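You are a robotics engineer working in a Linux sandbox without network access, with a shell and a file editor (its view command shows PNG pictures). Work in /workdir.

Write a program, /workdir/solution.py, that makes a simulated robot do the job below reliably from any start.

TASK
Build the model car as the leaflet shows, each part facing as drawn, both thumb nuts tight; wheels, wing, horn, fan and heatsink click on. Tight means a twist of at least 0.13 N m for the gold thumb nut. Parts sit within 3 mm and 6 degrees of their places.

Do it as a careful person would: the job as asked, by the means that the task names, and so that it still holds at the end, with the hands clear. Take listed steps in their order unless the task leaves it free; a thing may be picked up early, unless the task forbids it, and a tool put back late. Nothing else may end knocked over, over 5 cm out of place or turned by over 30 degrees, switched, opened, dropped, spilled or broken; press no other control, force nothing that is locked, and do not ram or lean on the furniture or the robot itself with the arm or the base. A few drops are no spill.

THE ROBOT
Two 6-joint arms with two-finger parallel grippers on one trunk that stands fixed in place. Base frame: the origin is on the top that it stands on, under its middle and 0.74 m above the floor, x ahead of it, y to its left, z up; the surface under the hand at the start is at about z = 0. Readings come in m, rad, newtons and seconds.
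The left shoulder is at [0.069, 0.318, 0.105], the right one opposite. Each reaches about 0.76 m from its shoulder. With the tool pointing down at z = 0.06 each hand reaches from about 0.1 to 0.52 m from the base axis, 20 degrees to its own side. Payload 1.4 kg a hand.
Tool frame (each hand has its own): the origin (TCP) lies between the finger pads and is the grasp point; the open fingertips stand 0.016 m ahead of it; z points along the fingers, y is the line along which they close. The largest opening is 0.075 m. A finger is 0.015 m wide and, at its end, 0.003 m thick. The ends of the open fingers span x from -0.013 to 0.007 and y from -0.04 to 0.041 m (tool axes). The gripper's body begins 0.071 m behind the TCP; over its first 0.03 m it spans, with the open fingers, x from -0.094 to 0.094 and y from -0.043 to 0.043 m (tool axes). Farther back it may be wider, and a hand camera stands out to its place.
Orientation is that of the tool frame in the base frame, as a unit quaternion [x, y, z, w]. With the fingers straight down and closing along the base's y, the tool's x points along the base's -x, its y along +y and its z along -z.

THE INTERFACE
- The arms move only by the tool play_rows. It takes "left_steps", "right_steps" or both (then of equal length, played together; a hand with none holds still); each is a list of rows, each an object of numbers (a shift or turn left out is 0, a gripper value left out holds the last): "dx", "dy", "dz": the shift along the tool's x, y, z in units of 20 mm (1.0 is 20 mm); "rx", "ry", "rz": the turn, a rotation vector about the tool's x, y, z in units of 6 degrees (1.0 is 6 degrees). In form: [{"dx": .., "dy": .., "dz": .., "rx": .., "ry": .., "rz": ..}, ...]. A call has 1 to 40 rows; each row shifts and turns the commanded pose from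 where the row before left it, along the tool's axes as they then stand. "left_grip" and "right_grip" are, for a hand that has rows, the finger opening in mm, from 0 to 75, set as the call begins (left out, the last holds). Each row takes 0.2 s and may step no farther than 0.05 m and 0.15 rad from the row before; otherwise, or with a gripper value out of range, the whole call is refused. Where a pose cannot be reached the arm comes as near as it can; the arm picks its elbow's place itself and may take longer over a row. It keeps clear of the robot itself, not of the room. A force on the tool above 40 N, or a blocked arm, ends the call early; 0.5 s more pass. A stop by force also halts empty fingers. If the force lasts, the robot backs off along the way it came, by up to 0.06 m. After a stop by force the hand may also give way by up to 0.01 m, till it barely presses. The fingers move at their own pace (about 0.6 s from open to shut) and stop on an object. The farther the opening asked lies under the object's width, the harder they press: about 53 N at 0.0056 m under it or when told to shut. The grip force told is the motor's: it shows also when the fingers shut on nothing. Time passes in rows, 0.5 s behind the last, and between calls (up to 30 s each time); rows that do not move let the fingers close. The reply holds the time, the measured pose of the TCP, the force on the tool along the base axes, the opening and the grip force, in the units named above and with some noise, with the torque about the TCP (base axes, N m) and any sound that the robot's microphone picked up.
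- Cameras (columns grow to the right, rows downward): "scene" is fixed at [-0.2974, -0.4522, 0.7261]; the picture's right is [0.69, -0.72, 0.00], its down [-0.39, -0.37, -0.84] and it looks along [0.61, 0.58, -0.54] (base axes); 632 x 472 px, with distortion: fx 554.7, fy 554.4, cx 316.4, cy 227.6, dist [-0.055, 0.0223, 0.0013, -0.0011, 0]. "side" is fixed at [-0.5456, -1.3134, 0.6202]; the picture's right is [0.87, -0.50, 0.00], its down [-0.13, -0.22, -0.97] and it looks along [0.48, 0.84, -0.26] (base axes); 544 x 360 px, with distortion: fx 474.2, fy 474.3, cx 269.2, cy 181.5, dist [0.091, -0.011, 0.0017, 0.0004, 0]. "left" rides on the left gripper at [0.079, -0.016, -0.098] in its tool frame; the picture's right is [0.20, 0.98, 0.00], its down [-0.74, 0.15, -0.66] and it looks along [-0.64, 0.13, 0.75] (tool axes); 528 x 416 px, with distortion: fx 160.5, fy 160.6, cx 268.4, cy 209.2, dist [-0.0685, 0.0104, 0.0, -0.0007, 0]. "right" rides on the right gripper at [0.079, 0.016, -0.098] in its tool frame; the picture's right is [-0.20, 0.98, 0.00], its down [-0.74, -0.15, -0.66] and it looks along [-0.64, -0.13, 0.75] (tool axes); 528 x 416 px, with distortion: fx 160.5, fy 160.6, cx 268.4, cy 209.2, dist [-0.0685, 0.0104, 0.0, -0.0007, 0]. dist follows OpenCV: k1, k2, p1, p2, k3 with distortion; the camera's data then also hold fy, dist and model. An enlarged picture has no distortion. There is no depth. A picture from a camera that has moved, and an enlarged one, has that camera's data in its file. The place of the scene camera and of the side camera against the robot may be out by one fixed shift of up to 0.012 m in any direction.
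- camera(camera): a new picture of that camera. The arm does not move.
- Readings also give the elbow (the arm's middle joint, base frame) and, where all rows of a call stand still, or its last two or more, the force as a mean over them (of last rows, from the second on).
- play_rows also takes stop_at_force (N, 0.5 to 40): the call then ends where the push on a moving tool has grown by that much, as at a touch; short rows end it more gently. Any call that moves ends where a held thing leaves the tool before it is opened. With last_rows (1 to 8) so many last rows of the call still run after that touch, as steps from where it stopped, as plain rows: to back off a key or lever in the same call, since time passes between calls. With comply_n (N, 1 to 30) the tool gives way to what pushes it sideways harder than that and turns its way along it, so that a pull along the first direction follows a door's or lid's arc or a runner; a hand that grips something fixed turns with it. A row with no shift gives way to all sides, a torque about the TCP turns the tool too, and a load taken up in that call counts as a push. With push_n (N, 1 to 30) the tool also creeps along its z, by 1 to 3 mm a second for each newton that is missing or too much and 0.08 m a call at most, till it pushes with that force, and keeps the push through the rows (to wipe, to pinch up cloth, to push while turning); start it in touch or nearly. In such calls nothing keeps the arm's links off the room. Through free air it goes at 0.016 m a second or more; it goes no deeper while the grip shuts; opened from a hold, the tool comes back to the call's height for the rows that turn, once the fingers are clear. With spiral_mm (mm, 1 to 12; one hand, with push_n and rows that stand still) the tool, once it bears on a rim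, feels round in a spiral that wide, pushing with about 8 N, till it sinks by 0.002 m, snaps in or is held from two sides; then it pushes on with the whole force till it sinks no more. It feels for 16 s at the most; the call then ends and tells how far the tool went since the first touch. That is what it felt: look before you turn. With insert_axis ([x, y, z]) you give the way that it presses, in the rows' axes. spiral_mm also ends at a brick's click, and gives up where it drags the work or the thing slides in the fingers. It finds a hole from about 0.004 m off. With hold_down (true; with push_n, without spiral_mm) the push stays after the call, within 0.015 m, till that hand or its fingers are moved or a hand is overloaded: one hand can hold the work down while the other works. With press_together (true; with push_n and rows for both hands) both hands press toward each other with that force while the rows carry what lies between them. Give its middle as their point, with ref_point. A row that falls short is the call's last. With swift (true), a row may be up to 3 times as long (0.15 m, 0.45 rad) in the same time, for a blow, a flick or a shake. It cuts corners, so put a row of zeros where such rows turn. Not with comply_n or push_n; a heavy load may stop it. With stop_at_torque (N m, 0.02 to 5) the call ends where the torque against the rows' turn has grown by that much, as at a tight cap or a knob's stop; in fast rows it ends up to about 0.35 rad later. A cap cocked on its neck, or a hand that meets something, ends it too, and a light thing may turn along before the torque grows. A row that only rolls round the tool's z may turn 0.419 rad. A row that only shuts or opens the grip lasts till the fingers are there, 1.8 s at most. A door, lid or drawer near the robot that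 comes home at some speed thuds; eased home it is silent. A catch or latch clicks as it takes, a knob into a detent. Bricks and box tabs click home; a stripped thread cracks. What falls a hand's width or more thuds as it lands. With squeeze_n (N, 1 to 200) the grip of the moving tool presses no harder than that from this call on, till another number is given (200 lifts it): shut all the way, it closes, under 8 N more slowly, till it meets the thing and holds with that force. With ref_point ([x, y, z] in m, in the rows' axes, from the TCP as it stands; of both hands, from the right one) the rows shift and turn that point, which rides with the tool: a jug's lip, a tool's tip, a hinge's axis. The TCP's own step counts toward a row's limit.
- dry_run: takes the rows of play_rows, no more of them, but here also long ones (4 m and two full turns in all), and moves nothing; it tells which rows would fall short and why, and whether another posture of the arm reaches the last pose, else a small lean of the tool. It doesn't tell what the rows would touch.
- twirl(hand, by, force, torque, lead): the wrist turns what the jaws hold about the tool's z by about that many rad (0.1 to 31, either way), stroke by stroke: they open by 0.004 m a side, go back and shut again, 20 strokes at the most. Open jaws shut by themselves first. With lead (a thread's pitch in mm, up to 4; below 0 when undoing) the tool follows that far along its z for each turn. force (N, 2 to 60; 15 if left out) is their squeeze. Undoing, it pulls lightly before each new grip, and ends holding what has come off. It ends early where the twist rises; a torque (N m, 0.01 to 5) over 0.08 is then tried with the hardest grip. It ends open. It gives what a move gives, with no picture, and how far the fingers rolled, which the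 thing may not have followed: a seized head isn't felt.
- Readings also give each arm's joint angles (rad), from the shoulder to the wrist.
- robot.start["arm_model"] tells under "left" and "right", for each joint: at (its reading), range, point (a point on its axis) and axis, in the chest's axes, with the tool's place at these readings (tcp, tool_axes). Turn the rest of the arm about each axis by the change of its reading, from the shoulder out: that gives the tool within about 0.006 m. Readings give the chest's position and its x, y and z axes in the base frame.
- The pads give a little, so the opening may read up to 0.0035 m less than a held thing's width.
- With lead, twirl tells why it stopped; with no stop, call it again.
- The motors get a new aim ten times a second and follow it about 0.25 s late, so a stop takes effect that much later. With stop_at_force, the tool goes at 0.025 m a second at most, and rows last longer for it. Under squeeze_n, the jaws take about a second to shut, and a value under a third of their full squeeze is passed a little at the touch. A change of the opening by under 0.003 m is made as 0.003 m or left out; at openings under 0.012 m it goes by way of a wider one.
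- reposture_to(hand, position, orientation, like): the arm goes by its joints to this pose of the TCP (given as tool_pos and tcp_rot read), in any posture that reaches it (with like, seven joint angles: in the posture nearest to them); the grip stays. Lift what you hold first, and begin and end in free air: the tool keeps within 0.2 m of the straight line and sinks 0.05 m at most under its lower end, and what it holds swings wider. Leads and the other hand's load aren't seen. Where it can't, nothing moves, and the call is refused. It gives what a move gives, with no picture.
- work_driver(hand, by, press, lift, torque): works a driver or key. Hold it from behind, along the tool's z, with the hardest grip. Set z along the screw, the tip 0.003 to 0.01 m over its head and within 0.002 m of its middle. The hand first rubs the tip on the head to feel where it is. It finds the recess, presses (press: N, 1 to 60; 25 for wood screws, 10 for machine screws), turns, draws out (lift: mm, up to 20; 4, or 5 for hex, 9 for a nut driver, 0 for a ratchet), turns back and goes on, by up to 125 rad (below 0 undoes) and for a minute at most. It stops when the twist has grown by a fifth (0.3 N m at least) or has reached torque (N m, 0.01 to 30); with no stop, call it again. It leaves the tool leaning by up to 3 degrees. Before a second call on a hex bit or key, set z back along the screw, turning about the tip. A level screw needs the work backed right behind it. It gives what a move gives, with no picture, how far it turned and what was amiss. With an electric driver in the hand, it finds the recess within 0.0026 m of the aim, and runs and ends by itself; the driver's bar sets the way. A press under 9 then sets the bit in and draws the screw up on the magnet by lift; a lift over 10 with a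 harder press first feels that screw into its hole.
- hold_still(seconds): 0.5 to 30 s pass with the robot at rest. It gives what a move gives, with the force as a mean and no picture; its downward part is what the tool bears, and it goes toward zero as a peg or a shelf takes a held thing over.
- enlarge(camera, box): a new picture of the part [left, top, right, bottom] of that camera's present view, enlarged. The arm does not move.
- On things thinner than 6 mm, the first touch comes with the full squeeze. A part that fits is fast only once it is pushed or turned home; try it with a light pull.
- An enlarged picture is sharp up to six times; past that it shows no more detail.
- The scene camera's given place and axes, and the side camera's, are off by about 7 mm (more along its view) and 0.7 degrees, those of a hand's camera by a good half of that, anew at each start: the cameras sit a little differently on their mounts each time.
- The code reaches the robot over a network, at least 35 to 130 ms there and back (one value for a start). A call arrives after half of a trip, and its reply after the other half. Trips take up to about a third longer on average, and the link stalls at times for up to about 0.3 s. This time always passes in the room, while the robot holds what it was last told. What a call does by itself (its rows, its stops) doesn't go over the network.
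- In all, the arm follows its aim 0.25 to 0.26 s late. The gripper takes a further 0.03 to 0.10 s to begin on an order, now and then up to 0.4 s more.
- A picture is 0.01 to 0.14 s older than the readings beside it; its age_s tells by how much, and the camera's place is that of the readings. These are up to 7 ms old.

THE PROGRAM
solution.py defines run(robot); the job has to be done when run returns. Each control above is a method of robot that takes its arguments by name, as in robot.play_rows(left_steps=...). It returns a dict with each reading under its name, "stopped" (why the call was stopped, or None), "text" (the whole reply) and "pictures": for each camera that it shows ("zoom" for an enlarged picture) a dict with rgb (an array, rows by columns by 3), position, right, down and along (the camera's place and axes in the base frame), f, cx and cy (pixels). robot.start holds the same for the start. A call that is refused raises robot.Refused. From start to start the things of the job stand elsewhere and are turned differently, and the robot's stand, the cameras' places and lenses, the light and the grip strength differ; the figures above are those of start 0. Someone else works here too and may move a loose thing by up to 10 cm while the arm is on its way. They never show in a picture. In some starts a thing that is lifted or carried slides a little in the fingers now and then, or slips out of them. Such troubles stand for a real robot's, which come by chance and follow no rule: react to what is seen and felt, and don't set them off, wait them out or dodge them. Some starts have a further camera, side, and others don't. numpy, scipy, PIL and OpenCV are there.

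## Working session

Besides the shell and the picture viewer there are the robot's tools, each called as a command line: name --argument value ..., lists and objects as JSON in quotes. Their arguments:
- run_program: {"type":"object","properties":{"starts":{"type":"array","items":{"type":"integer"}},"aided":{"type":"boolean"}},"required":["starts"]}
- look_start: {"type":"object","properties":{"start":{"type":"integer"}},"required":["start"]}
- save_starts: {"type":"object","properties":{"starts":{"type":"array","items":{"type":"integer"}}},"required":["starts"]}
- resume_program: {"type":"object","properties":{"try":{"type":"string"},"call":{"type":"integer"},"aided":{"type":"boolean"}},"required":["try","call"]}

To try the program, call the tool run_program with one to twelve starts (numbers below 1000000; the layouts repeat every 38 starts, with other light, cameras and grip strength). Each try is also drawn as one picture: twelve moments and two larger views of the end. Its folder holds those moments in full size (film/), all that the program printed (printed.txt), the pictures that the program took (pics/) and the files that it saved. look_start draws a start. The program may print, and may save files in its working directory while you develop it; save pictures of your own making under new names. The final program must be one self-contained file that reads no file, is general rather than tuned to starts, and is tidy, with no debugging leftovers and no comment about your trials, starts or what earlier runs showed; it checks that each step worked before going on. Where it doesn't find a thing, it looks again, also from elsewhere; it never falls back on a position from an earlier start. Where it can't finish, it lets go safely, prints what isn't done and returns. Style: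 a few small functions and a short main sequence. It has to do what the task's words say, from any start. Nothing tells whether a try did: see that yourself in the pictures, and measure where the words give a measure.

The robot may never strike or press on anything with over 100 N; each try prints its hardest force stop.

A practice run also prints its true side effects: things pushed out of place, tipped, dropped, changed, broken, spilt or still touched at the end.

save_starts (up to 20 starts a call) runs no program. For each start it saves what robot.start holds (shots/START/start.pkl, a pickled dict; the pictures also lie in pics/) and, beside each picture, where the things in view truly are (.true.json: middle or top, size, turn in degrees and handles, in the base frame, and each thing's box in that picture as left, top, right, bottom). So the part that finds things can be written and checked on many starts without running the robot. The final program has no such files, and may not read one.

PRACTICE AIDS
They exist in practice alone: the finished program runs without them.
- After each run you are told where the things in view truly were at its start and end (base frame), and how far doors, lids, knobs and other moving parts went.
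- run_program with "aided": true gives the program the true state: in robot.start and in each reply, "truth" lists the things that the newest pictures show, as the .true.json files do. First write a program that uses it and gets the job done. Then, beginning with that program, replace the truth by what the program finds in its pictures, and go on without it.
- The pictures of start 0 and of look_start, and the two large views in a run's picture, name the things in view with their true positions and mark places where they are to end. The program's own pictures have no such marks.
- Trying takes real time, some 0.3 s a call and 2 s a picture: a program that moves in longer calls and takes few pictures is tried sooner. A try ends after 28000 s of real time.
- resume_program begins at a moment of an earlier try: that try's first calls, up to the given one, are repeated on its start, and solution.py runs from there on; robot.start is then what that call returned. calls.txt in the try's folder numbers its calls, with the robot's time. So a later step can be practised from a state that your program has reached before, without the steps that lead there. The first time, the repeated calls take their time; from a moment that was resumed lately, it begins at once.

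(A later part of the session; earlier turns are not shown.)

```bash
cd /workdir; cat dev/src/70_survey.py; cat dev/src/60_cell.py
```

```text
# ---------------------------------------------------------------- finding the parts

HUES = dict(green=(-175, -116), lime=(-116, -85), yellow=(-88, -56), orange=(-54, -10), red=(-14, 22), purple=(30, 90), blue=(100, 165))
SHADES = dict(dark=(0, 0.46), grey=(0.17, 0.62), metal=(0.36, 0.9))
TINTS = dict(black="dark", foam="grey", steel="metal", gold="yellow", rotor="orange", **{name: name for name in HUES})
NEAR, FAR = np.array([-385, -520, -50]), np.array([345, 510, 200])  # corners of the stretch of bench to be searched
SIGHT = 330


def tints(rgb):
    """Which of these colours, given as shares of the bench's own, have each tint."""
    tones, value = np.log(rgb + 0.06), rgb.max(-1)
    colour = tones[..., 0] - tones[..., 1] + 1j * (tones[..., 2] - tones[..., 1])
    hue, strength = np.angle(colour, deg=True), np.abs(colour)
    masks = {name: (strength > 0.33) & (hue > low) & (hue < high) for name, (low, high) in HUES.items()}
    masks.update({name: (strength < 0.28) & (value > low) & (value < high) for name, (low, high) in SHADES.items()})
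    masks["metal"] |= (strength < 0.28) & (value > 1.15)
    return masks


def bare_bench(picture, scene):
    """Where a picture should show nothing but the bench. Notes the colour that the bench has there."""
    grid = np.mgrid[1:picture.size[1]:4, 1:picture.size[0]:4][::-1].transpose(1, 2, 0)
    bare = (cast(scene, picture.pose[:3, 3], picture.rays(grid))[1] == "table").reshape(grid.shape[:2])
    bare = cv2.erode(cv2.resize(bare.astype(np.uint8), tuple(picture.size), interpolation=cv2.INTER_NEAREST), np.ones((5, 5))) > 0
    colours = picture.rgb[bare] if bare.sum() > 500 else picture.rgb.reshape(-1, 3)
    picture.white = np.median(colours[colours.sum(1) >= np.median(colours.sum(1))], 0)
    return bare


def suspects(picture, scene):
    """Sharp blots of colour on the bench that nothing known accounts for: their tint and their place in the picture."""
    bare, found = bare_bench(picture, scene), []
    steep = cv2.morphologyEx(logarithm(picture.tones()), cv2.MORPH_GRADIENT, np.ones((3, 3))).max(2) > 0.2
    masks = tints(picture.rgb / picture.white)
    for tint in *HUES, "dark", "grey":
        mask = cv2.morphologyEx((masks[tint] & bare & (steep | (tint != "grey"))).astype(np.uint8), cv2.MORPH_CLOSE, np.ones((5, 5) if tint == "grey" else (3, 3)))
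        _, _, stats, middles = cv2.connectedComponentsWithStats(mask)
        for area, pixel in zip(stats[1:, cv2.CC_STAT_AREA], middles[1:]):
            point = picture.on_level(pixel, 8)
            far = norm(point - picture.pose[:3, 3])
            size = area * (far / picture.focal[0]) ** 2
            if far < SIGHT and picture.inside(pixel, 10) and not outside(point, NEAR, FAR)[0] and area > 5 and size > (20 if tint in HUES else 120):
                found.append((tint, pixel))
    return found


def showing(picture, part, pose, others):
    """Points of a picture at which a part should show, its paint at each, and what share of the part they are."""
    corners = picture.pixels(carry(pose, part.body.corners))
    grid = np.stack(np.meshgrid(*np.linspace(corners.min(0), corners.max(0), 36).T), -1).reshape(-1, 2)
    eye, rays = picture.pose[:3, 3], picture.rays(grid)
    reach, paints, _ = cast([(part.body, pose)], eye, rays)
    shown = picture.inside(grid) & (reach < cast(others, eye, rays)[0])
    return grid[shown], paints[shown], shown.sum() / max(1, np.isfinite(reach).sum())


def likeness(picture, part, pose, others):
    """How well a picture has a part's colours where they should be; less if little of the part is in view."""
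    pixels, paints, share = showing(picture, part, pose, others)
    if len(pixels) < 20:
        return 0.0
    masks = tints(sample(picture.rgb, pixels[None])[0] / picture.white)
    proper = {paint: masks[TINTS[paint]][paints == paint] for paint in TINTS if (paints == paint).sum() > 8}
    least = min((hits.mean() / 0.38 for hits in proper.values() if len(hits) > 0.015 * len(paints)), default=1)
    if "rotor" in proper and pose[2, 3] < 10 and clearance([(UNDER_DECK, HERE)], pose[None, :3, 3], 0)[0] < 0:
        least = 0.42  # in the deck's shade the rotor doesn't show, and everything looks black
    plain = np.concatenate([hits for paint, hits in proper.items() if paint != "rotor"] + [[0.5]])
    return plain.mean() ** 2 * min(1, least) * min(1, 0.4 + share)


def merit(picture, part, pose, share, others):
    """How well a part matches a picture by the share of its edges and, less so for the sake of glare, by its colours."""
    return share * (0.35 + 0.65 * likeness(picture, part, pose, others))


def recognise(picture, part, points, radius, others, level=1.2):
    """The likeliest pose of a part that lies near one of these points and about level with the bench; and how well it matches."""
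    yaws = np.arange(0, 359 / len(part.folds), 360 / (24 if part.body.radius < 45 else 48))
    turns = turn("z", rad(yaws)) @ shift(*-part.body.middle[:2])
    guesses = [guess for point in points for guess in search(picture, part.body, shift(*point[:2]) @ turns, radius, others)]
    best = 0.0, None
    for _, guess in sorted(guesses, key=lambda entry: -entry[0])[:3 + len(points)]:
        pose, _, share = fit(picture, part.body, guess, spread(4, 4, level, 0.3, 0.3, 8), others, (3, 2, 1), 6)
        if (clearance(others[1:], carry(pose, part.skin) + (0, 0, 1 - pose[2, 3]), 0) < 0).mean() < 0.2:
            best = max(best, (share * likeness(picture, part, pose, others), pose), key=lambda entry: entry[0])
    return best


def examine(cell, arm, least_shown):
    """Looks closely at whatever the hand's camera shows that could be a missing part. Gives the picture, and the places
    that are worth another look."""
    wide, leads = arm.picture(), []
    show("wide", wide)  #DEV
    for tint, pixel in suspects(wide, cell.view(arm)):
        parts = {part.name: part for part in cell.parts if part.pose is None and tint in part.tints}.values()
        others, point = cell.view(arm), wide.on_level(pixel, 8)[0]
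        if not parts or cast(others, wide.pose[:3, 3], wide.rays(pixel))[1][0] != "table":
            continue
        picture = arm.picture(point, 20 + 1.2 * max(part.body.radius for part in parts))
        bare_bench(picture, others)
        results = [(*recognise(picture, part, wide.on_level(pixel, part.body.middle[2]), 14 + 0.4 * part.body.radius, others), part)
                   for part in parts]
        match, pose, part = max(results, key=lambda result: result[0])
        log("  suspect", tint, point, [(r[2].name, round(float(r[0]), 2)) for r in results], step_of(pose) * DEG if match else ""); show(f"{tint}_{part.name}_{match:.2f}", picture, part.body if match else None, pose, others)  #DEV
        if match > 0.28 and showing(picture, part, pose, others)[2] > least_shown:
            part.pose = pose
        elif match > 0.13 or tint in HUES:
            leads.append(point)
    return wide, leads


def peek(cell, end):
    """Looks under one end of the deck from low down. The shade there hides colours, so every place is tried."""
    places = np.array([(x, end * y, 12.0) for x in (-45, -15, 15, 45) for y in range(102, 200, 28)])
    missing = [part for part in cell.parts if part.pose is None]
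    floor = max((part.body.high[2] for part in missing), default=0) - 10
    views = [(arm, *view) for arm in cell.arms if missing for view in cell.viewpoints(arm, places, (130, 300), floor, 20, floor + 70)]
    if not views:
        return
    arm, q, _ = max(views, key=lambda view: view[2].sum())
    cell.travel(arm, q, 75, [layer(floor)])
    picture = arm.picture(places.mean(0), 85)
    cell.sight(arm, picture)
    bare_bench(picture, cell.view(arm))
    show("peek", picture, CHASSIS, HERE, [entry for entry in cell.view(arm) if entry[0] is not CHASSIS])  #DEV
    while missing:
        others = cell.view(arm)
        match, pose, part = max(((*recognise(picture, part, places, 18, others, 0.3), part) for part in missing), key=lambda result: result[0])
        log("  peek", end, arm.name, picture.pose[:3, 3], part.name, match, step_of(pose) * DEG if match else ""); show(f"peek_{part.name}_{match:.2f}", picture, part.body if match else None, pose, others)  #DEV
        if match < 0.23 or showing(picture, part, pose, others)[2] < 0.5:
            break
        part.pose = pose
        missing.remove(part)


def survey(cell, wanted, near=None):
    """Looks over the bench, first near a point if one is given, till the wanted parts are found."""
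    points = np.array([(x, y, 8.0) for x in range(NEAR[0], FAR[0], 20) for y in range(NEAR[1], FAR[1], 20)])
    points = points[clearance([(CHASSIS, HERE), (RACKS, HERE), (ROD_RACK, HERE), (ROOM, HERE), *cell.robot_body()], points, 0) > 2]
    worth, chances = np.where(outside(points, CHASSIS.low, CHASSIS.high) < 30, 3.0, 1.0), np.full(len(points), 3.0)
    if near is not None:
        worth *= 1 + 30 * np.exp(-norm(points - near, axis=1) / 80)
    for count in range(45):
        for end in (1, -1) if count % 8 == 2 and (count > 2 or near is not None and outside(near[None], CHASSIS.low, CHASSIS.high)[0] < 40) else ():
            with suppress(Trouble):
                peek(cell, end if near is None else end * np.sign(near[1]))
        if all(part.pose is not None for part in wanted):
            return
        targets = cell.random.choice(len(points), 400, p=worth / worth.sum())
        views = [(arm, q, seen) for arm in cell.arms for q, seen in cell.viewpoints(arm, points[targets], (120, SIGHT / 1.3), 42, 20)]
        if not views:
            continue
        arm, q, _ = max(views, key=lambda view: view[2].sum() * (1 if view[0] is cell.busy else 0.7))
        worth[targets[~np.any([seen for _, _, seen in views], 0)]] *= 0.7
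        try:
            cell.travel(arm, q, 75, [layer(42)])
        except Trouble:
            continue
        wide, leads = examine(cell, arm, 0.55 - count / 70)
        seen = visible(wide, points, cell.view(arm), SIGHT - 10)
        log("view", arm.name, seen.sum(), worth[seen].sum() / worth.sum(), (worth > 0.9).sum(), [part.name for part in wanted if part.pose is None])  #DEV
        worth[seen] *= 0.03
        close = (norm(points[:, None] - np.reshape(leads, (-1, 3)), axis=2) < 25).any(1)
        worth[close] = np.maximum(worth[close], 1.5 * chances[close])
        chances[close] -= 1
    if any(part.pose is None for part in wanted[:1]):
        raise Impasse(f"the {wanted[0].name} is nowhere to be seen")


# ---------------------------------------------------------------- the bench as the robot knows it

TRUNK = Body(rod(0, 0, 62, 0, 65, "skip") + rod(0, 0, 40, 65, 700, "skip"))
FOOT = Body(box(-35, 0, 84, 212, 0, 10, "skip") + box(-30, 0, 94, 176, 0, 57, "skip") + box(-28, 0, 100, 70, 0, 108, "skip"))
WORKING = np.array([0, 0.45, 1.3, 1.4, 0, 0])
LIFTS = [(-8, 0, 4), (0, -10, 4), (-16, 0, 8), (-20, 12, 4), (-12, -12, 12), (-30, 10, 10), (-40, 25, 0), (-35, 0, 20)]


class Cell:
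    def __init__(self, robot):
        self.robot, self.arms, self.parts = robot, [Arm(robot, "left"), Arm(robot, "right")], kit()
        self.strap = next(part for part in self.parts if part.name == "strap")
        self.random, self.mounts, self.bench, self.rod_rack, self.busy = np.random.default_rng(0), HERE, HERE, HERE, None

    def robot_body(self):
        return [(TRUNK, self.mounts)] + [(FOOT, arm.base @ shift(*arm.flaws[:2], -arm.foot[2, 3])) for arm in self.arms]

    def scene(self, arm, *without):
        """Everything that an arm could run into or that could be in its view, but these parts."""
        other = self.arms[arm is self.arms[0]]
        parts = [(part.body, part.pose) for part in self.parts if part.pose is not None and part not in without and part is not arm.load]
        return [(TABLE, HERE), (CHASSIS, HERE), (RACKS, self.bench), (ROD_RACK, self.rod_rack), (ROOM, self.bench), *self.robot_body(), *other.bulk(), *parts]

    def view(self, arm, *without):
        """The scene, with the arm's own hand and load."""
        load = [(arm.load.body, arm.tool @ inv(arm.grasp))] if arm.load and arm.load not in without else []
        return self.scene(arm, *without) + [arm.hand()] + load

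    def route(self, arm, goal, opening, extra=(), margin=14.0):
        """Postures by which an arm gets to a goal without touching anything; with a smaller margin if it has to be."""
        scene, load = self.scene(arm) + list(extra), arm.cargo()
        ends = np.array([arm.q, goal])
        spare, places = arm.room(ends, scene, opening, load), arm.frames(ends)[3]

        def free(start, end):
            postures = np.linspace(start, end, 3 + int(np.abs(end - start) @ (550, 550, 400, 250, 200, 130) / 20))
            far, turned = gap(places[:, None], arm.frames(postures)[3])
            allowed = np.minimum(spare, spare.min(1, keepdims=True) + 4)[:, None] - 1 + 0.2 * (far + turned)[..., None]
            return (arm.room(postures, scene, opening, load) > np.minimum(allowed.min(0), margin)).all()

        if free(*ends):
            return [goal]
        trees = [[arm.q]], [[goal]]
        for attempt, side in itertools.product(range(70), (0, 1)):
            if attempt < len(LIFTS):
                path, step = trees[side][0], np.r_[0, rad(LIFTS[attempt]), 0, 0]
            else:
                path = trees[side][self.random.integers(len(trees[side]))]
                step = (HOME - path[-1]) * self.random.uniform(0, 0.5, 6) + self.random.normal(0, 0.15, 6)
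            path = path + [np.clip(path[-1] + step, LOWEST + 0.03, HIGHEST - 0.03)]
            if free(*path[-2:]):
                trees[side].append(path)
                for other in sorted(trees[1 - side], key=lambda other: norm(other[-1] - path[-1]))[:4]:
                    if free(path[-1], other[-1]):
                        return (other + path[::-1] if side else path + other[::-1])[1:]
        if margin < 4:
            raise Trouble(f"no free way for the {arm.name} arm")
        return self.route(arm, goal, opening, extra, margin - 5.5)

    def make_way(self, arm):
        """Sends the other arm home, unless it holds the car down."""
        other = self.arms[arm is self.arms[0]]
        if np.abs(other.q - HOME).max() > 0.1 and other.holding is None:
            other.swing(self.route(other, HOME, other.opening))

    def travel(self, arm, goal, opening=None, extra=()):
        self.make_way(arm)
        self.busy, width = arm, arm.width if opening is None else max(arm.width, opening)
        arm.swing(self.route(arm, goal, width, extra), opening)

    def roomy(self, arm, tool, way, opening):
        """The first pose along a way at which the hand and its load are well clear of everything, or else the best."""
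        tools = shift(*np.outer(way, range(0, 60, 6))) @ tool
        postures = arm.joints(tools, -0.02)
        count = np.argmax(np.r_[np.isnan(postures[:, 0]), True])
        if not count:
            return tool
        rooms = arm.room(postures[:count], self.scene(arm), opening, arm.cargo()).min(1)
        rooms[np.minimum.accumulate(rooms) < min(1, rooms[0] - 2)] = -np.inf
        return tools[np.argmax(np.minimum(rooms, 13) - np.arange(count) / 9)]

    def approach(self, arm, tool, way, opening=None):
        """Takes the hand to a pose, at last straight against a way."""
        start = self.roomy(arm, tool, way, arm.width if opening is None else opening)
        self.travel(arm, arm.nearest(start), opening)
        if gap(start, tool)[0] > 1 and not arm.slide(tool) and gap(arm.tool, tool)[0] > 12:
            raise Trouble(f"the {arm.name} arm was stopped on its way")

    def withdraw(self, arm, way):
        goal = self.roomy(arm, arm.tool, way, arm.width)
        if gap(arm.tool, goal)[0] > 1:
            arm.slide(goal)

    def back_off(self, arm):
        """Takes the empty hand away from what it was at: back along its fingers, then up."""
        self.withdraw(arm, -arm.tool[:3, 2])
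        self.withdraw(arm, UP)

    def sight(self, arm, picture, roughly=False):
        """Sets a picture's pose right by the chassis in it, and lets the arm learn from that."""
        others, guesses = [entry for entry in self.view(arm) if entry[0] is not CHASSIS], [HERE]
        if roughly:
            eye = picture.pose
            tipped = [eye @ turn("x", angle) @ inv(eye) for angle in rad([0, 3.5, -3.5])[:1 if arm.sightings else 3]]
            guesses += [pose for _, pose in search(picture, CHASSIS, tipped, 20 if arm.sightings else 45, others[:1])]
        doubt = arm.camera_doubt() * 2
        pose, told, share = max((fit(picture, CHASSIS, guess, doubt, others, (3, 2, 1) if roughly else (2, 1)) for guess in guesses),
                                key=lambda result: result[2])
        log("  sight", arm.name, share, "tcp off", step_of(inv(arm.tool) @ inv(pose) @ arm.tool) * DEG)  #DEV
        if roughly or share < 0.38: show("sight", picture, CHASSIS, pose, others)  #DEV
        if share < 0.38 and not roughly:
            guesses = [HERE] + [pose for _, pose in search(picture, CHASSIS, turn("z", rad([0, -2, 2, -4, 4, -6, 6])), 22, others)[:3]]
            needed, wider = max(0.48, share + 0.18), doubt + spread(3, 4, 0, 0, 0, 1)
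            pose, told, share = max((fit(picture, CHASSIS, guess, wider, others, (4, 2, 1)) for guess in guesses), key=lambda result: result[2])
            log("  PUSHED?", share, step_of(pose) * DEG)  #DEV
            if share < needed:
                return
            self.follow(shift(*pose[:2, 3]) @ turn("z", step_of(pose)[5]))
        if share > (0.45 if roughly else 0.38):
            picture.pose = inv(pose) @ picture.pose
            arm.learn(picture.pose, told)

    def follow(self, pose):
        """Takes the world frame along with the chassis, which has been pushed to a pose."""
        self.mounts, self.bench, self.rod_rack = inv(pose) @ np.array([self.mounts, self.bench, self.rod_rack])
        for arm in self.arms:
            arm.base = inv(pose) @ arm.base
            arm.allow_for_play(2)
        for part in self.parts:
            if part.pose is not None and not part.placed:
                part.pose = inv(pose) @ part.pose

    def viewpoints(self, arm, targets, reach, floor, count=25, ceiling=np.inf):
        """Free postures, with all of the arm above some floor and its camera under some ceiling, from which the camera is
        aimed at one of these points; and which of the points it then sees."""
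        draw, n = self.random.uniform, 1500 if np.isinf(ceiling) else 15000
        aims = targets[self.random.integers(len(targets), size=n)]
        heading = np.arctan2(*(aims - arm.base[:3, 3]).T[1::-1])
        tools = turn("z", heading) @ turn("y", rad(draw(115, 195, n))) @ turn("x", rad(draw(-40, 40, n))) @ turn("z", rad(draw(-100, 100, n)))
        cameras = tools @ arm.mount
        rays = unit(np.c_[draw(-0.3, 0.3, n), draw(-0.8, -0.4, n), np.ones(n)]) * draw(*reach, (n, 1))
        tools[:, :3, 3] = aims - cameras[:, :3, 3] - np.einsum("nij,nj->ni", cameras[:, :3, :3], rays)
        postures = arm.joints(tools[(tools @ arm.mount)[:, 2, 3] < ceiling])
        postures = postures[~np.isnan(postures[:, 0])][:10 * count]
        scene = self.scene(arm)
        postures = postures[arm.room(postures, scene + [layer(floor)], 75).min(1, initial=20) >= 19][:count]
        hand, found = Body(fingers(75) + PALM), []
        for q in postures:
            tool = arm.frames(q)[3]
            found.append((q, visible(Picture(arm.lens, tool @ arm.mount), targets, scene + [(hand, tool)], 1.3 * reach[1])))
        return found


def layer(height):
    """The space up to some height, to keep out of while it is not known what lies on the bench."""
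    return Body(box(0, 0, 2000, 3000, 0, height, "skip")), HERE


def visible(picture, points, scene, reach):
    rays = points - picture.pose[:3, 3]
    seen = picture.inside(picture.pixels(points), 18) & (norm(rays, axis=1) < reach) & (unit(rays) @ picture.pose[:3, 2] > 0.45)
    seen[seen] = cast(scene, picture.pose[:3, 3], rays[seen])[0] > 0.99
    return seen


def chassis_in(data):
    """Where a picture shows the chassis in the base frame, and how clearly."""
    picture, table = Picture(data, camera_pose(data)), [(TABLE, shift(400))]
    guesses = [shift(x, y) for x in (280, 400) for y in range(-240, 601, 120)]
    found = [entry for guess in guesses for entry in search(picture, CHASSIS, [guess], 70, table)]
    fits = [fit(picture, CHASSIS, pose, spread(12, 12, 6, 0.6, 0.6, 2), table, (3, 2, 1)) for _, pose in sorted(found, key=lambda entry: -entry[0])[:3]]
    return max(((share, pose) for pose, _, share in fits), key=lambda entry: entry[0], default=(0, HERE))


def get_bearings(cell):
    """Folds the arms, finds the chassis, and lets each arm learn its flaws by looking at it from many postures."""
    share, pose = chassis_in(cell.robot.start["pictures"]["scene"])
    for arm in cell.arms:
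        arm.swing([arm.q + rad([0, -12, -2, 0, 0, 0]), np.r_[arm.q[0], HOME[1:]], HOME], 75)
    for camera in cell.robot.start["pictures"]:
        if share < 0.33:
            share, pose = chassis_in(cell.robot.camera(camera=camera)["pictures"][camera])
    log("chassis", share, step_of(pose) * DEG)  #DEV
    if share < 0.33:
        raise Trouble("the chassis is nowhere to be seen")
    cell.mounts = inv(shift(*pose[:2, 3]) @ turn("z", step_of(pose)[5]))
    for arm in cell.arms:
        arm.base = cell.mounts @ arm.foot
    marks = np.array([(x, y, DECK + 9.0) for x in (-45, 0, 45) for y in range(-180, 181, 45)])
    for arm in cell.arms:
        arm.base, steady = cell.mounts @ arm.foot, False
        for _ in range(12):
            floor = 85 if arm.sightings else 125
            views = cell.viewpoints(arm, marks, (190 if arm.sightings else 260, max(330, norm(arm.base[:2, 3]) - 300)), floor)
            if not views or len(arm.sightings) >= 7:
                break
            q = max(views, key=lambda view: view[1].sum() * min([2.5] + [norm((view[0] - old[0]) * (2, 1, 1, 1, 2, 1)) for old in arm.sightings]))[0]
            cell.travel(arm, q, extra=[layer(floor - 20)])
            steady = steady or arm.find_fingers()
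            cell.sight(arm, arm.picture(np.array([0, 0, DECK]), 140), roughly=len(arm.sightings) < 4)
        cell.mounts = shift(*(arm.frames(WORKING)[3] - arm.base @ links(WORKING)[3])[:2, 3]) @ cell.mounts
        log("mounts", step_of(inv(cell.mounts)) * DEG)  #DEV
        log("flaws", arm.name, arm.flaws * np.r_[DEG, DEG, [57.3] * 9])  #DEV
```

```bash
cd /workdir; cat dev/src/50_arm.py
```

```text
# ---------------------------------------------------------------- the arms

FINGER = [(16, -1, 7, -0.2, 2.9), (-7.2, -24.5, 6, 0.3, 7.1), (-55.6, -69, 7.8, 3.9, 25.3)]  # z, x from, x to, y from, y to
PALM = box(-44, 0, 104, 118, -86, -56, "skip") + rod(-44, 0, 32, -185, -86, "skip")
WRIST_BALLS = np.array([(-65, 0, 0, 46), (0, 0, -20, 42), (-40, 0, -60, 46), (0, 0, -74, 48)])
FORE_BALLS = np.array([(0, 0, 0, 55), (-35, 0, 45, 55), (-25, 0, 100, 48), (-15, 0, 150, 45), (-8, 0, 200, 45)])
UPPER_BALLS = np.array([(0, 0, 150, 45), (0, 0, 210, 48)])
HOME = np.array([0, -0.6, 1.3, 1.15, 0, 0])
FLAWS = np.r_[25, 20, 10, rad([0.6, 1, 1.5]), 1.5, 1, 2.5, rad([0.5] * 3), rad([0.7, 0.7, 4, 0.8, 2.5]), rad([0.3, 0.2, 0.3, 0.3])]
BASE, HAND, OFFSETS, SAGGING = slice(0, 6), slice(6, 12), slice(12, 17), slice(17, 21)
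STIFFNESS = np.array([80, 80, 80, 10, 10, 10])  # N m/rad
DRAG = np.array([2, 6, 4.5, 5, 3.5, 3]) / 1000  # how far friction keeps each joint behind its command
SAG, PLAY, JITTER = rad([0.45, 0.05, 0.3, -0.4]), rad(0.12), spread(0.3, 0.3, 0.3, 0.08, 0.08, 0.08)


def fingers(opening, paint="skip"):
    rings = [np.array([(x0, y0, z), (x1, y0, z), (x1, y1, z), (x0, y1, z)]) + (0, opening / 2, 0) for z, x0, x1, y0, y1 in FINGER]
    return [Solid(a * (1, side, 1), b * (1, side, 1), paint) for a, b in zip(rings, rings[1:]) for side in (1, -1)]


def hand_balls():
    """Balls that fill the hand: x, y, z, radius, and how each follows the opening."""
    balls = []
    for z in 14.4, 10, 4, -3, -12, -23, -36, -50:
        x0, x1, y0, y1 = (np.interp(-z, -np.array(FINGER)[:, 0], np.array(FINGER)[:, k]) for k in range(1, 5))
        radius = (y1 - y0) / 2
        for x in np.linspace(x0 + radius, x1 - radius, 2 + int((x1 - x0) / (3 * radius + 3))):
            balls += [(x, side * (y0 + radius), z, radius + 0.03 * (14 - z), side / 2) for side in (1, -1)]
    balls += [(x, y, -74, 18, 0) for x in (-83, -57, -32, -7) for y in (-32, 0, 32)]
    balls += [(-44, 0, z, 35, 0) for z in (-105, -140)] + [(83, 0, -103, 22, 0), (50, 0, -118, 19, 0), (15, 0, -118, 19, 0)]
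    return np.array(balls)


HAND_BALLS = hand_balls()


def hand_at(opening, balls=HAND_BALLS):
    return balls[:, :3] + np.multiply.outer(opening, np.outer(balls[:, 4], (0, 1, 0)))


def camera_pose(data):
    pose = shift(*1000 * np.asarray(data["position"]))
    pose[:3, :3] = Rotation.from_matrix(np.c_[data["right"], data["down"], data["along"]]).as_matrix()
    return pose


LIMBS = [Body(solids) for solids in (box(0, 0, 100, 100, -40, UPPER + 50, "skip"), box(-20, 0, 130, 100, -50, FORE + 45, "skip"),
                                     box(-30, 0, 160, 90, -120, 45, "skip"), PALM + fingers(20) + box(50, 0, 110, 70, -135, -80, "skip"))]


class Arm:
    """One arm. Its readings are off, so it keeps a model of its flaws that it learns from pictures of the chassis."""

    def __init__(self, robot, name):
        self.robot, self.name, self.sign = robot, name, np.array([-1, 1, 1, 1, -1, -1] if name == "left" else [1] * 6)
        axes = 1000 * (np.array(robot.start["arm_model"][name]["point"]) + robot.start["chest position"])
        self.foot = self.base = shift(*axes[0, :2], axes[1, 2])
        self.trim, self.holding, self.snapped, self.held, self.felt = HERE, None, False, 0.0, None
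        self.q, self.slack, self.load, self.grasp, self.shunned = np.zeros(6), 0.0, None, None, []
        self.take(robot.start)
        self.command, self.opening = self.reading, self.width
        self.mount = inv(self.foot @ self.reading) @ camera_pose(robot.start["pictures"][name])
        self.lens = {key: value for key, value in robot.start["pictures"][name].items()}
        self.flaws, self.doubt, self.sightings = np.zeros(len(FLAWS)), np.diag(FLAWS ** 2), []
        self.belief = self.flaws, inv(self.doubt)
        self.balls = HAND_BALLS.copy()
        self.balls[-3:, 1] = self.mount[1, 3] * np.array([1, 0.6, 0.3])

    def take(self, reply):
        """Takes over the readings of a reply."""
        angles = (np.array(reply[self.name + "_joint angles"])[[0, 1, 3, 4, 5, 6]] - [0, 0, 0, 0, np.pi / 2, 0]) * self.sign
        self.reading = links(angles)[3]
        self.reading[:3, 3] = 1000 * np.array(reply[self.name + "_tool_pos"]) - self.foot[:3, 3]
        q = solve(self.reading)
        q = q if np.abs(q - angles).max() < 0.004 else angles
        self.slack, self.q = np.clip(self.slack - (q[0] - self.q[0]), -PLAY, PLAY), q
        self.reply, self.width = reply, 1000 * reply[self.name + "_width"]
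        for sound in re.findall(r"\b(snap|pop)\b", reply.get("text", "")):
            self.snapped = sound == "snap"

    # ---- where things truly are

    @staticmethod
    def errors(q, flaws):
        """True joint angles less their readings: fixed offsets, and the sag under the arm's weight."""
        upper, fore, wrist, tool = links(q)
        elbow, heel, hand = (norm(frame[..., :2, 3], axis=-1) for frame in (fore, wrist @ shift(z=-WRIST), tool @ shift(-44, 0, -90)))
        loads = np.stack([(hand + 0.8 * heel + 0.8 * elbow) / 1000, (hand + 0.8 * heel - 1.8 * elbow) / 500, (hand - heel) / 150,
                          np.sin(q[..., 4])], -1)
        return np.r_[0, flaws[OFFSETS]] + loads * (SAG + flaws[SAGGING]) @ np.eye(4, 6, 1)

    def frames(self, q, flaws=None):
        """The links and the tool in the world, at these readings."""
        flaws = self.flaws if flaws is None else flaws
        *frames, tool = (self.trim @ self.base @ motion(flaws[BASE]) @ frame for frame in links(q + self.errors(q, flaws)))
        return *frames, tool @ motion(flaws[HAND])

    def joints(self, tool, margin=0.01):
        """The readings at which the tool is truly at these poses; NaN where it can't get."""
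        true = solve(inv(self.trim @ self.base @ motion(self.flaws[BASE])) @ tool @ inv(motion(self.flaws[HAND])))
        q = true - self.errors(true - np.r_[0, self.flaws[OFFSETS]], self.flaws)
        return np.where(((q > LOWEST + margin) & (q < HIGHEST - margin)).all(-1, keepdims=True), q, np.nan)

    def nearest(self, tool):
        """The readings that bring the tool to a pose or, if that is just out of reach, close to it."""
        q = self.joints(tool, -0.25)
        if not np.isnan(q[0]):
            found = least_squares(lambda q: step_of(inv(tool) @ self.frames(q)[3]) * (1, 1, 1, 50, 50, 50),
                                  np.clip(q, LOWEST + 0.011, HIGHEST - 0.011), bounds=(LOWEST + 0.01, HIGHEST - 0.01), max_nfev=8)
            if norm(found.fun) < 6:
                return found.x
        raise Trouble(f"the {self.name} arm can't reach that far")

    @property
    def posture(self):
        return self.q + [self.slack, 0, 0, 0, 0, 0]

    @property
    def tool(self):
        return self.frames(self.posture)[3]

    def sensitivity(self, q):
        """How each flaw moves the camera, in the world's axes."""
        back = inv(self.frames(q)[3])
        return np.stack([step_of(self.frames(q, self.flaws + 1e-4 * probe)[3] @ back) / 1e-4 for probe in np.eye(len(FLAWS))], -1)

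    def camera_doubt(self):
        slopes, to_world = self.sensitivity(self.posture), adjoint(self.tool @ self.mount)
        return slopes @ self.doubt @ slopes.T + to_world @ JITTER @ to_world.T

    def learn(self, camera, told):
        """Adds where a picture shows the camera to be, and fits the flaws to all such pictures."""
        self.trim, to_world = HERE, adjoint(camera)
        self.sightings.append((self.posture, camera, inv(inv(told + 1e-9 * np.eye(6)) + to_world @ JITTER @ to_world.T)))
        postures, cameras, trusts = (np.array(column) for column in zip(*self.sightings))
        slopes, (believed, trust) = self.sensitivity(postures), self.belief
        for round_ in range(4):
            misses = step_of(cameras @ inv(self.frames(postures)[3] @ self.mount))
            weights = trusts / (1 + np.einsum("ni,nij,nj->n", misses, trusts, misses) / 12 * (round_ > 0))[:, None, None]
            weighted = slopes.swapaxes(1, 2) @ weights
            self.doubt = inv((weighted @ slopes).sum(0) + trust)
            self.flaws = self.flaws + self.doubt @ (np.einsum("nij,nj->i", weighted, misses) - trust @ (self.flaws - believed))
        self.trim = camera @ inv(self.tool @ self.mount)

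    def allow_for_play(self, times=1):
        """Sums up the pictures so far, and allows that the chassis has since shifted on its stand."""
        into_base = adjoint(inv(self.base))
        self.doubt[BASE, BASE] += times ** 2 * into_base @ spread(0.7, 1.2, 0, 0, 0, 0.25) @ into_base.T
        self.belief, self.sightings = (self.flaws, inv(self.doubt)), []

    def room(self, q, scene, opening, load=np.zeros((0, 3))):
        """How far each ball of the hand, of its load (points in the tool's frame) and of the arm stays from a scene."""
        upper, fore, wrist, tool = self.frames(q)
        groups = [(tool, hand_at(opening, self.balls), self.balls[:, 3]), (tool, load, np.full(load.shape[-2], 0.5))]
        groups += [(frame, balls[:, :3], balls[:, 3]) for frame, balls in ((wrist, WRIST_BALLS), (fore, FORE_BALLS), (upper, UPPER_BALLS))]
        centres = np.concatenate([carry(frame, points) for frame, points, _ in groups], -2)
        radii, held = np.concatenate([radii for _, _, radii in groups]), len(self.balls) + load.shape[-2]
        room = clearance(scene, centres, radii)
        local = carry(inv(upper), centres[..., :held, :])
        local[..., 2] -= np.clip(local[..., 2], 0, UPPER)
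        room[..., :held] = np.minimum(room[..., :held], norm(local, axis=-1) - radii[:held] - np.select([radii[:held] < 15, radii[:held] == 22], [56, 53], 44))
        return room

    def cargo(self):
        return carry(inv(self.grasp), self.load.skin) if self.load else np.zeros((0, 3))

    def bulk(self):
        """The arm where it rests while the other one works."""
        return zip(LIMBS, self.frames(HOME if self.holding is None else self.holding))

    def hand(self):
        """What the hand hides from its own camera."""
        return Body(fingers(self.width) + PALM), self.tool

    # ---- moving

    def rows(self, poses):
        steps = step_of(inv(np.r_[[self.command], poses[:-1]]) @ poses) / np.repeat([20, rad(6)], 3)
        return {self.name + "_steps": [dict(zip(("dx", "dy", "dz", "rx", "ry", "rz"), map(float, step))) for step in steps]}

    def allows(self, tool):
        """Whether the robot's own guard lets the hand come to a pose."""
        q = self.joints(tool)
        above = np.r_[q[0], HOME[1:]]
        postures = np.r_[np.linspace(self.q, above, 9)[1:], np.linspace(above, q, 9)[1:]]
        return "last pose" not in self.robot.dry_run(**self.rows(links(postures)[3]))["text"]

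    def play(self, postures, grip=None, **options):
        """Plays rows through these readings. Tells whether they all ran."""
        poses = links(np.array(postures))[3] if len(postures) else self.command[None]
        poses = np.concatenate([straight(last, pose, 48, 8.4) for last, pose in zip([self.command, *poses], poses)])
        if grip is not None:
            self.opening = options[self.name + "_grip"] = float(np.clip(grip, 0, 75))
        for chunk in np.array_split(poses, 1 + (len(poses) - 1) // 40):
            before = self.q  #DEV
            try:
                self.take(self.robot.play_rows(**self.rows(chunk), **options))
            except self.robot.Refused as refusal:
                raise Trouble(refusal) from refusal
            self.command = chunk[-1]
            note_reply(self, options, before, chunk)  #DEV
            halted = self.reply["stopped"] or "out of reach" in self.reply["text"]
            if halted:
                self.command = self.reading
            if self.load and self.width < self.held / 2:
                part, self.load = self.load, None
                part.lose(self.tool[:3, 3])
                raise Trouble(f"the {part.name} has slipped out of the fingers")
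            if halted:
                return False
        return True

    def through(self, corners):
        """Postures, a row apart, that lead by the joints from the command through these corners."""
        postures, last = [], solve(self.command)
        for corner in corners:
            samples = links(np.linspace(last, corner, 11))[3]
            far, turned = gap(samples[:-1], samples[1:])
            count = 1 + int(10 * max(far.max() / 32, turned.max() / 7.5))
            postures += [*np.linspace(last, corner, count + 1)[1:], corner]
            last = corner
        return postures

    def swing(self, corners, grip=None):
        self.trim = HERE
        if not self.play(self.through(corners)[:-1], grip):
            raise Trouble(f"the {self.name} arm was stopped on its way")
        self.restate(self.command)

    def loaded(self, q, spot, force):
        """The command at which the soft joints, held at a posture, press a spot of the tool's frame with just that force.
        The force is slanted where it would be too much for the wrist."""
        points = carry(self.frames(q + np.eye(7, 6, -1) / 1000)[3], [spot])[:, 0]
        yields = (points[1:] - points[0]) / STIFFNESS[:, None]
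        excess = yields[3] @ force - np.clip(yields[3] @ force, -0.15, 0.15)
        return np.clip(q + yields @ (force - excess * yields[3] / (yields[3] @ yields[3])), LOWEST + 0.01, HIGHEST - 0.01)

    def bear(self, point, force):
        return self.play(self.through([self.loaded(self.q, carry(inv(self.tool), [point])[0], force)]))

    def restate(self, command):
        """Gives a pose close by outright: rows only add to the last command, and a push or a stop shifts that."""
        pose = self.foot @ command
        try:
            self.take(self.robot.reposture_to(hand=self.name, position=list(pose[:3, 3] / 1000), like=self.reply[self.name + "_joint angles"],
                                              orientation=list(Rotation.from_matrix(pose[:3, :3]).as_quat())))
            self.command = command
        except self.robot.Refused as refusal:
            log("  REFUSED", refusal)  #DEV
            self.command = self.reading

    def line(self, goal, pace):
        tools = straight(self.tool, goal, pace, 4)
        return np.array([self.nearest(tool) if np.isnan(q[0]) else q for tool, q in zip(tools, self.joints(tools))])

    def slide(self, goal, pace=10.0, **options):
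        postures = self.line(goal, pace)
        return self.play(postures + DRAG * np.clip((postures[-1] - self.q) / 0.004, -1, 1), **options)

    def settle(self, goal, within=0.5, tries=8, free=(0, 0, 1)):
        """Nudges the command till the joints' friction has let the tool come to a pose; along one way it may be further off."""
        for _ in range(tries):
            miss = (self.tool - goal)[:3, 3]
            note_settle(self, goal)  #DEV
            if norm(miss - 0.6 * (miss @ free) * np.array(free)) < within and gap(self.tool, goal)[1] < 0.6 + within:
                return
            target = self.line(goal, 100)[-1]
            if not self.play([target + 0.7 * (solve(self.command) - target) + 0.7 * np.clip(target - self.posture, -0.02, 0.02)]):
                return

    def ease(self, goal, pace=9.0):
        """Goes to a pose by stages, so that the hand doesn't stray, nor press on if something is in its way."""
        for tool in straight(self.tool, goal, pace, 4):
            self.slide(tool, 4.5)
            if gap(self.tool, tool)[0] > 3.5: log("    ease", (self.tool - tool)[:3, 3])  #DEV
            if gap(self.tool, tool)[0] > max(13 if self.load else 9, (norm(self.reading[:2, 3]) / 177) ** 2):
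                raise Trouble(f"something is in the way of the {self.name} hand")
            self.settle(tool, 1.2, 2, (0, 0, 0))

    def grip(self, opening, **options):
        self.play([], opening, **options)

    # ---- seeing

    def picture(self, point=None, radius=None):
        """A picture from the hand; with a point, an enlarged one of the ball round it."""
        camera = self.tool @ self.mount
        if point is None:
            return Picture(self.robot.camera(camera=self.name)["pictures"][self.name], camera)
        wide = Picture(self.lens, camera)
        corners = wide.pixels(point + radius * unit(np.array(list(itertools.product((-1, 0, 1), repeat=3)))))
        zoom = np.clip((wide.size / (np.ptp(corners, axis=0) + 1)).min(), 1.1, 5)
        corner = np.clip((corners.min(0) + corners.max(0) - wide.size / zoom) / 2, 0, wide.size - wide.size / zoom)
        frame = [int(value) for value in np.r_[corner, corner + wide.size / zoom]]
        return Picture(self.robot.enlarge(camera=self.name, box=frame)["pictures"]["zoom"], camera)

    def find_fingers(self):
        """Corrects the camera's place on the hand by where it sees the open fingers."""
        picture, body = self.picture(carry(self.tool, [(0, 0, -4)])[0], 42), Body(fingers(self.width, "black"))
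        backdrop = (Body(box(0, 0, 2000, 2000, 200, 210, "table")), self.tool)
        guesses = [fit(picture, body, self.tool @ shift(*offset), spread(5, 5, 5, 0.03, 0.03, 0.03), [backdrop], (4, 2))[0]
                   for offset in np.r_[5 * np.eye(3), -5 * np.eye(3)]]
        pose, _, share = max((fit(picture, body, guess, spread(2, 2, 2, 0.2, 0.2, 0.2), [backdrop], (1, 1)) for guess in guesses),
                             key=lambda result: result[2])
        log("fingers", self.name, share, step_of(inv(self.tool) @ pose) * DEG); show("fingers", picture, body, pose, [backdrop])  #DEV
        if share > 0.4:
            self.mount = inv(pose) @ picture.pose
        return share > 0.4
```

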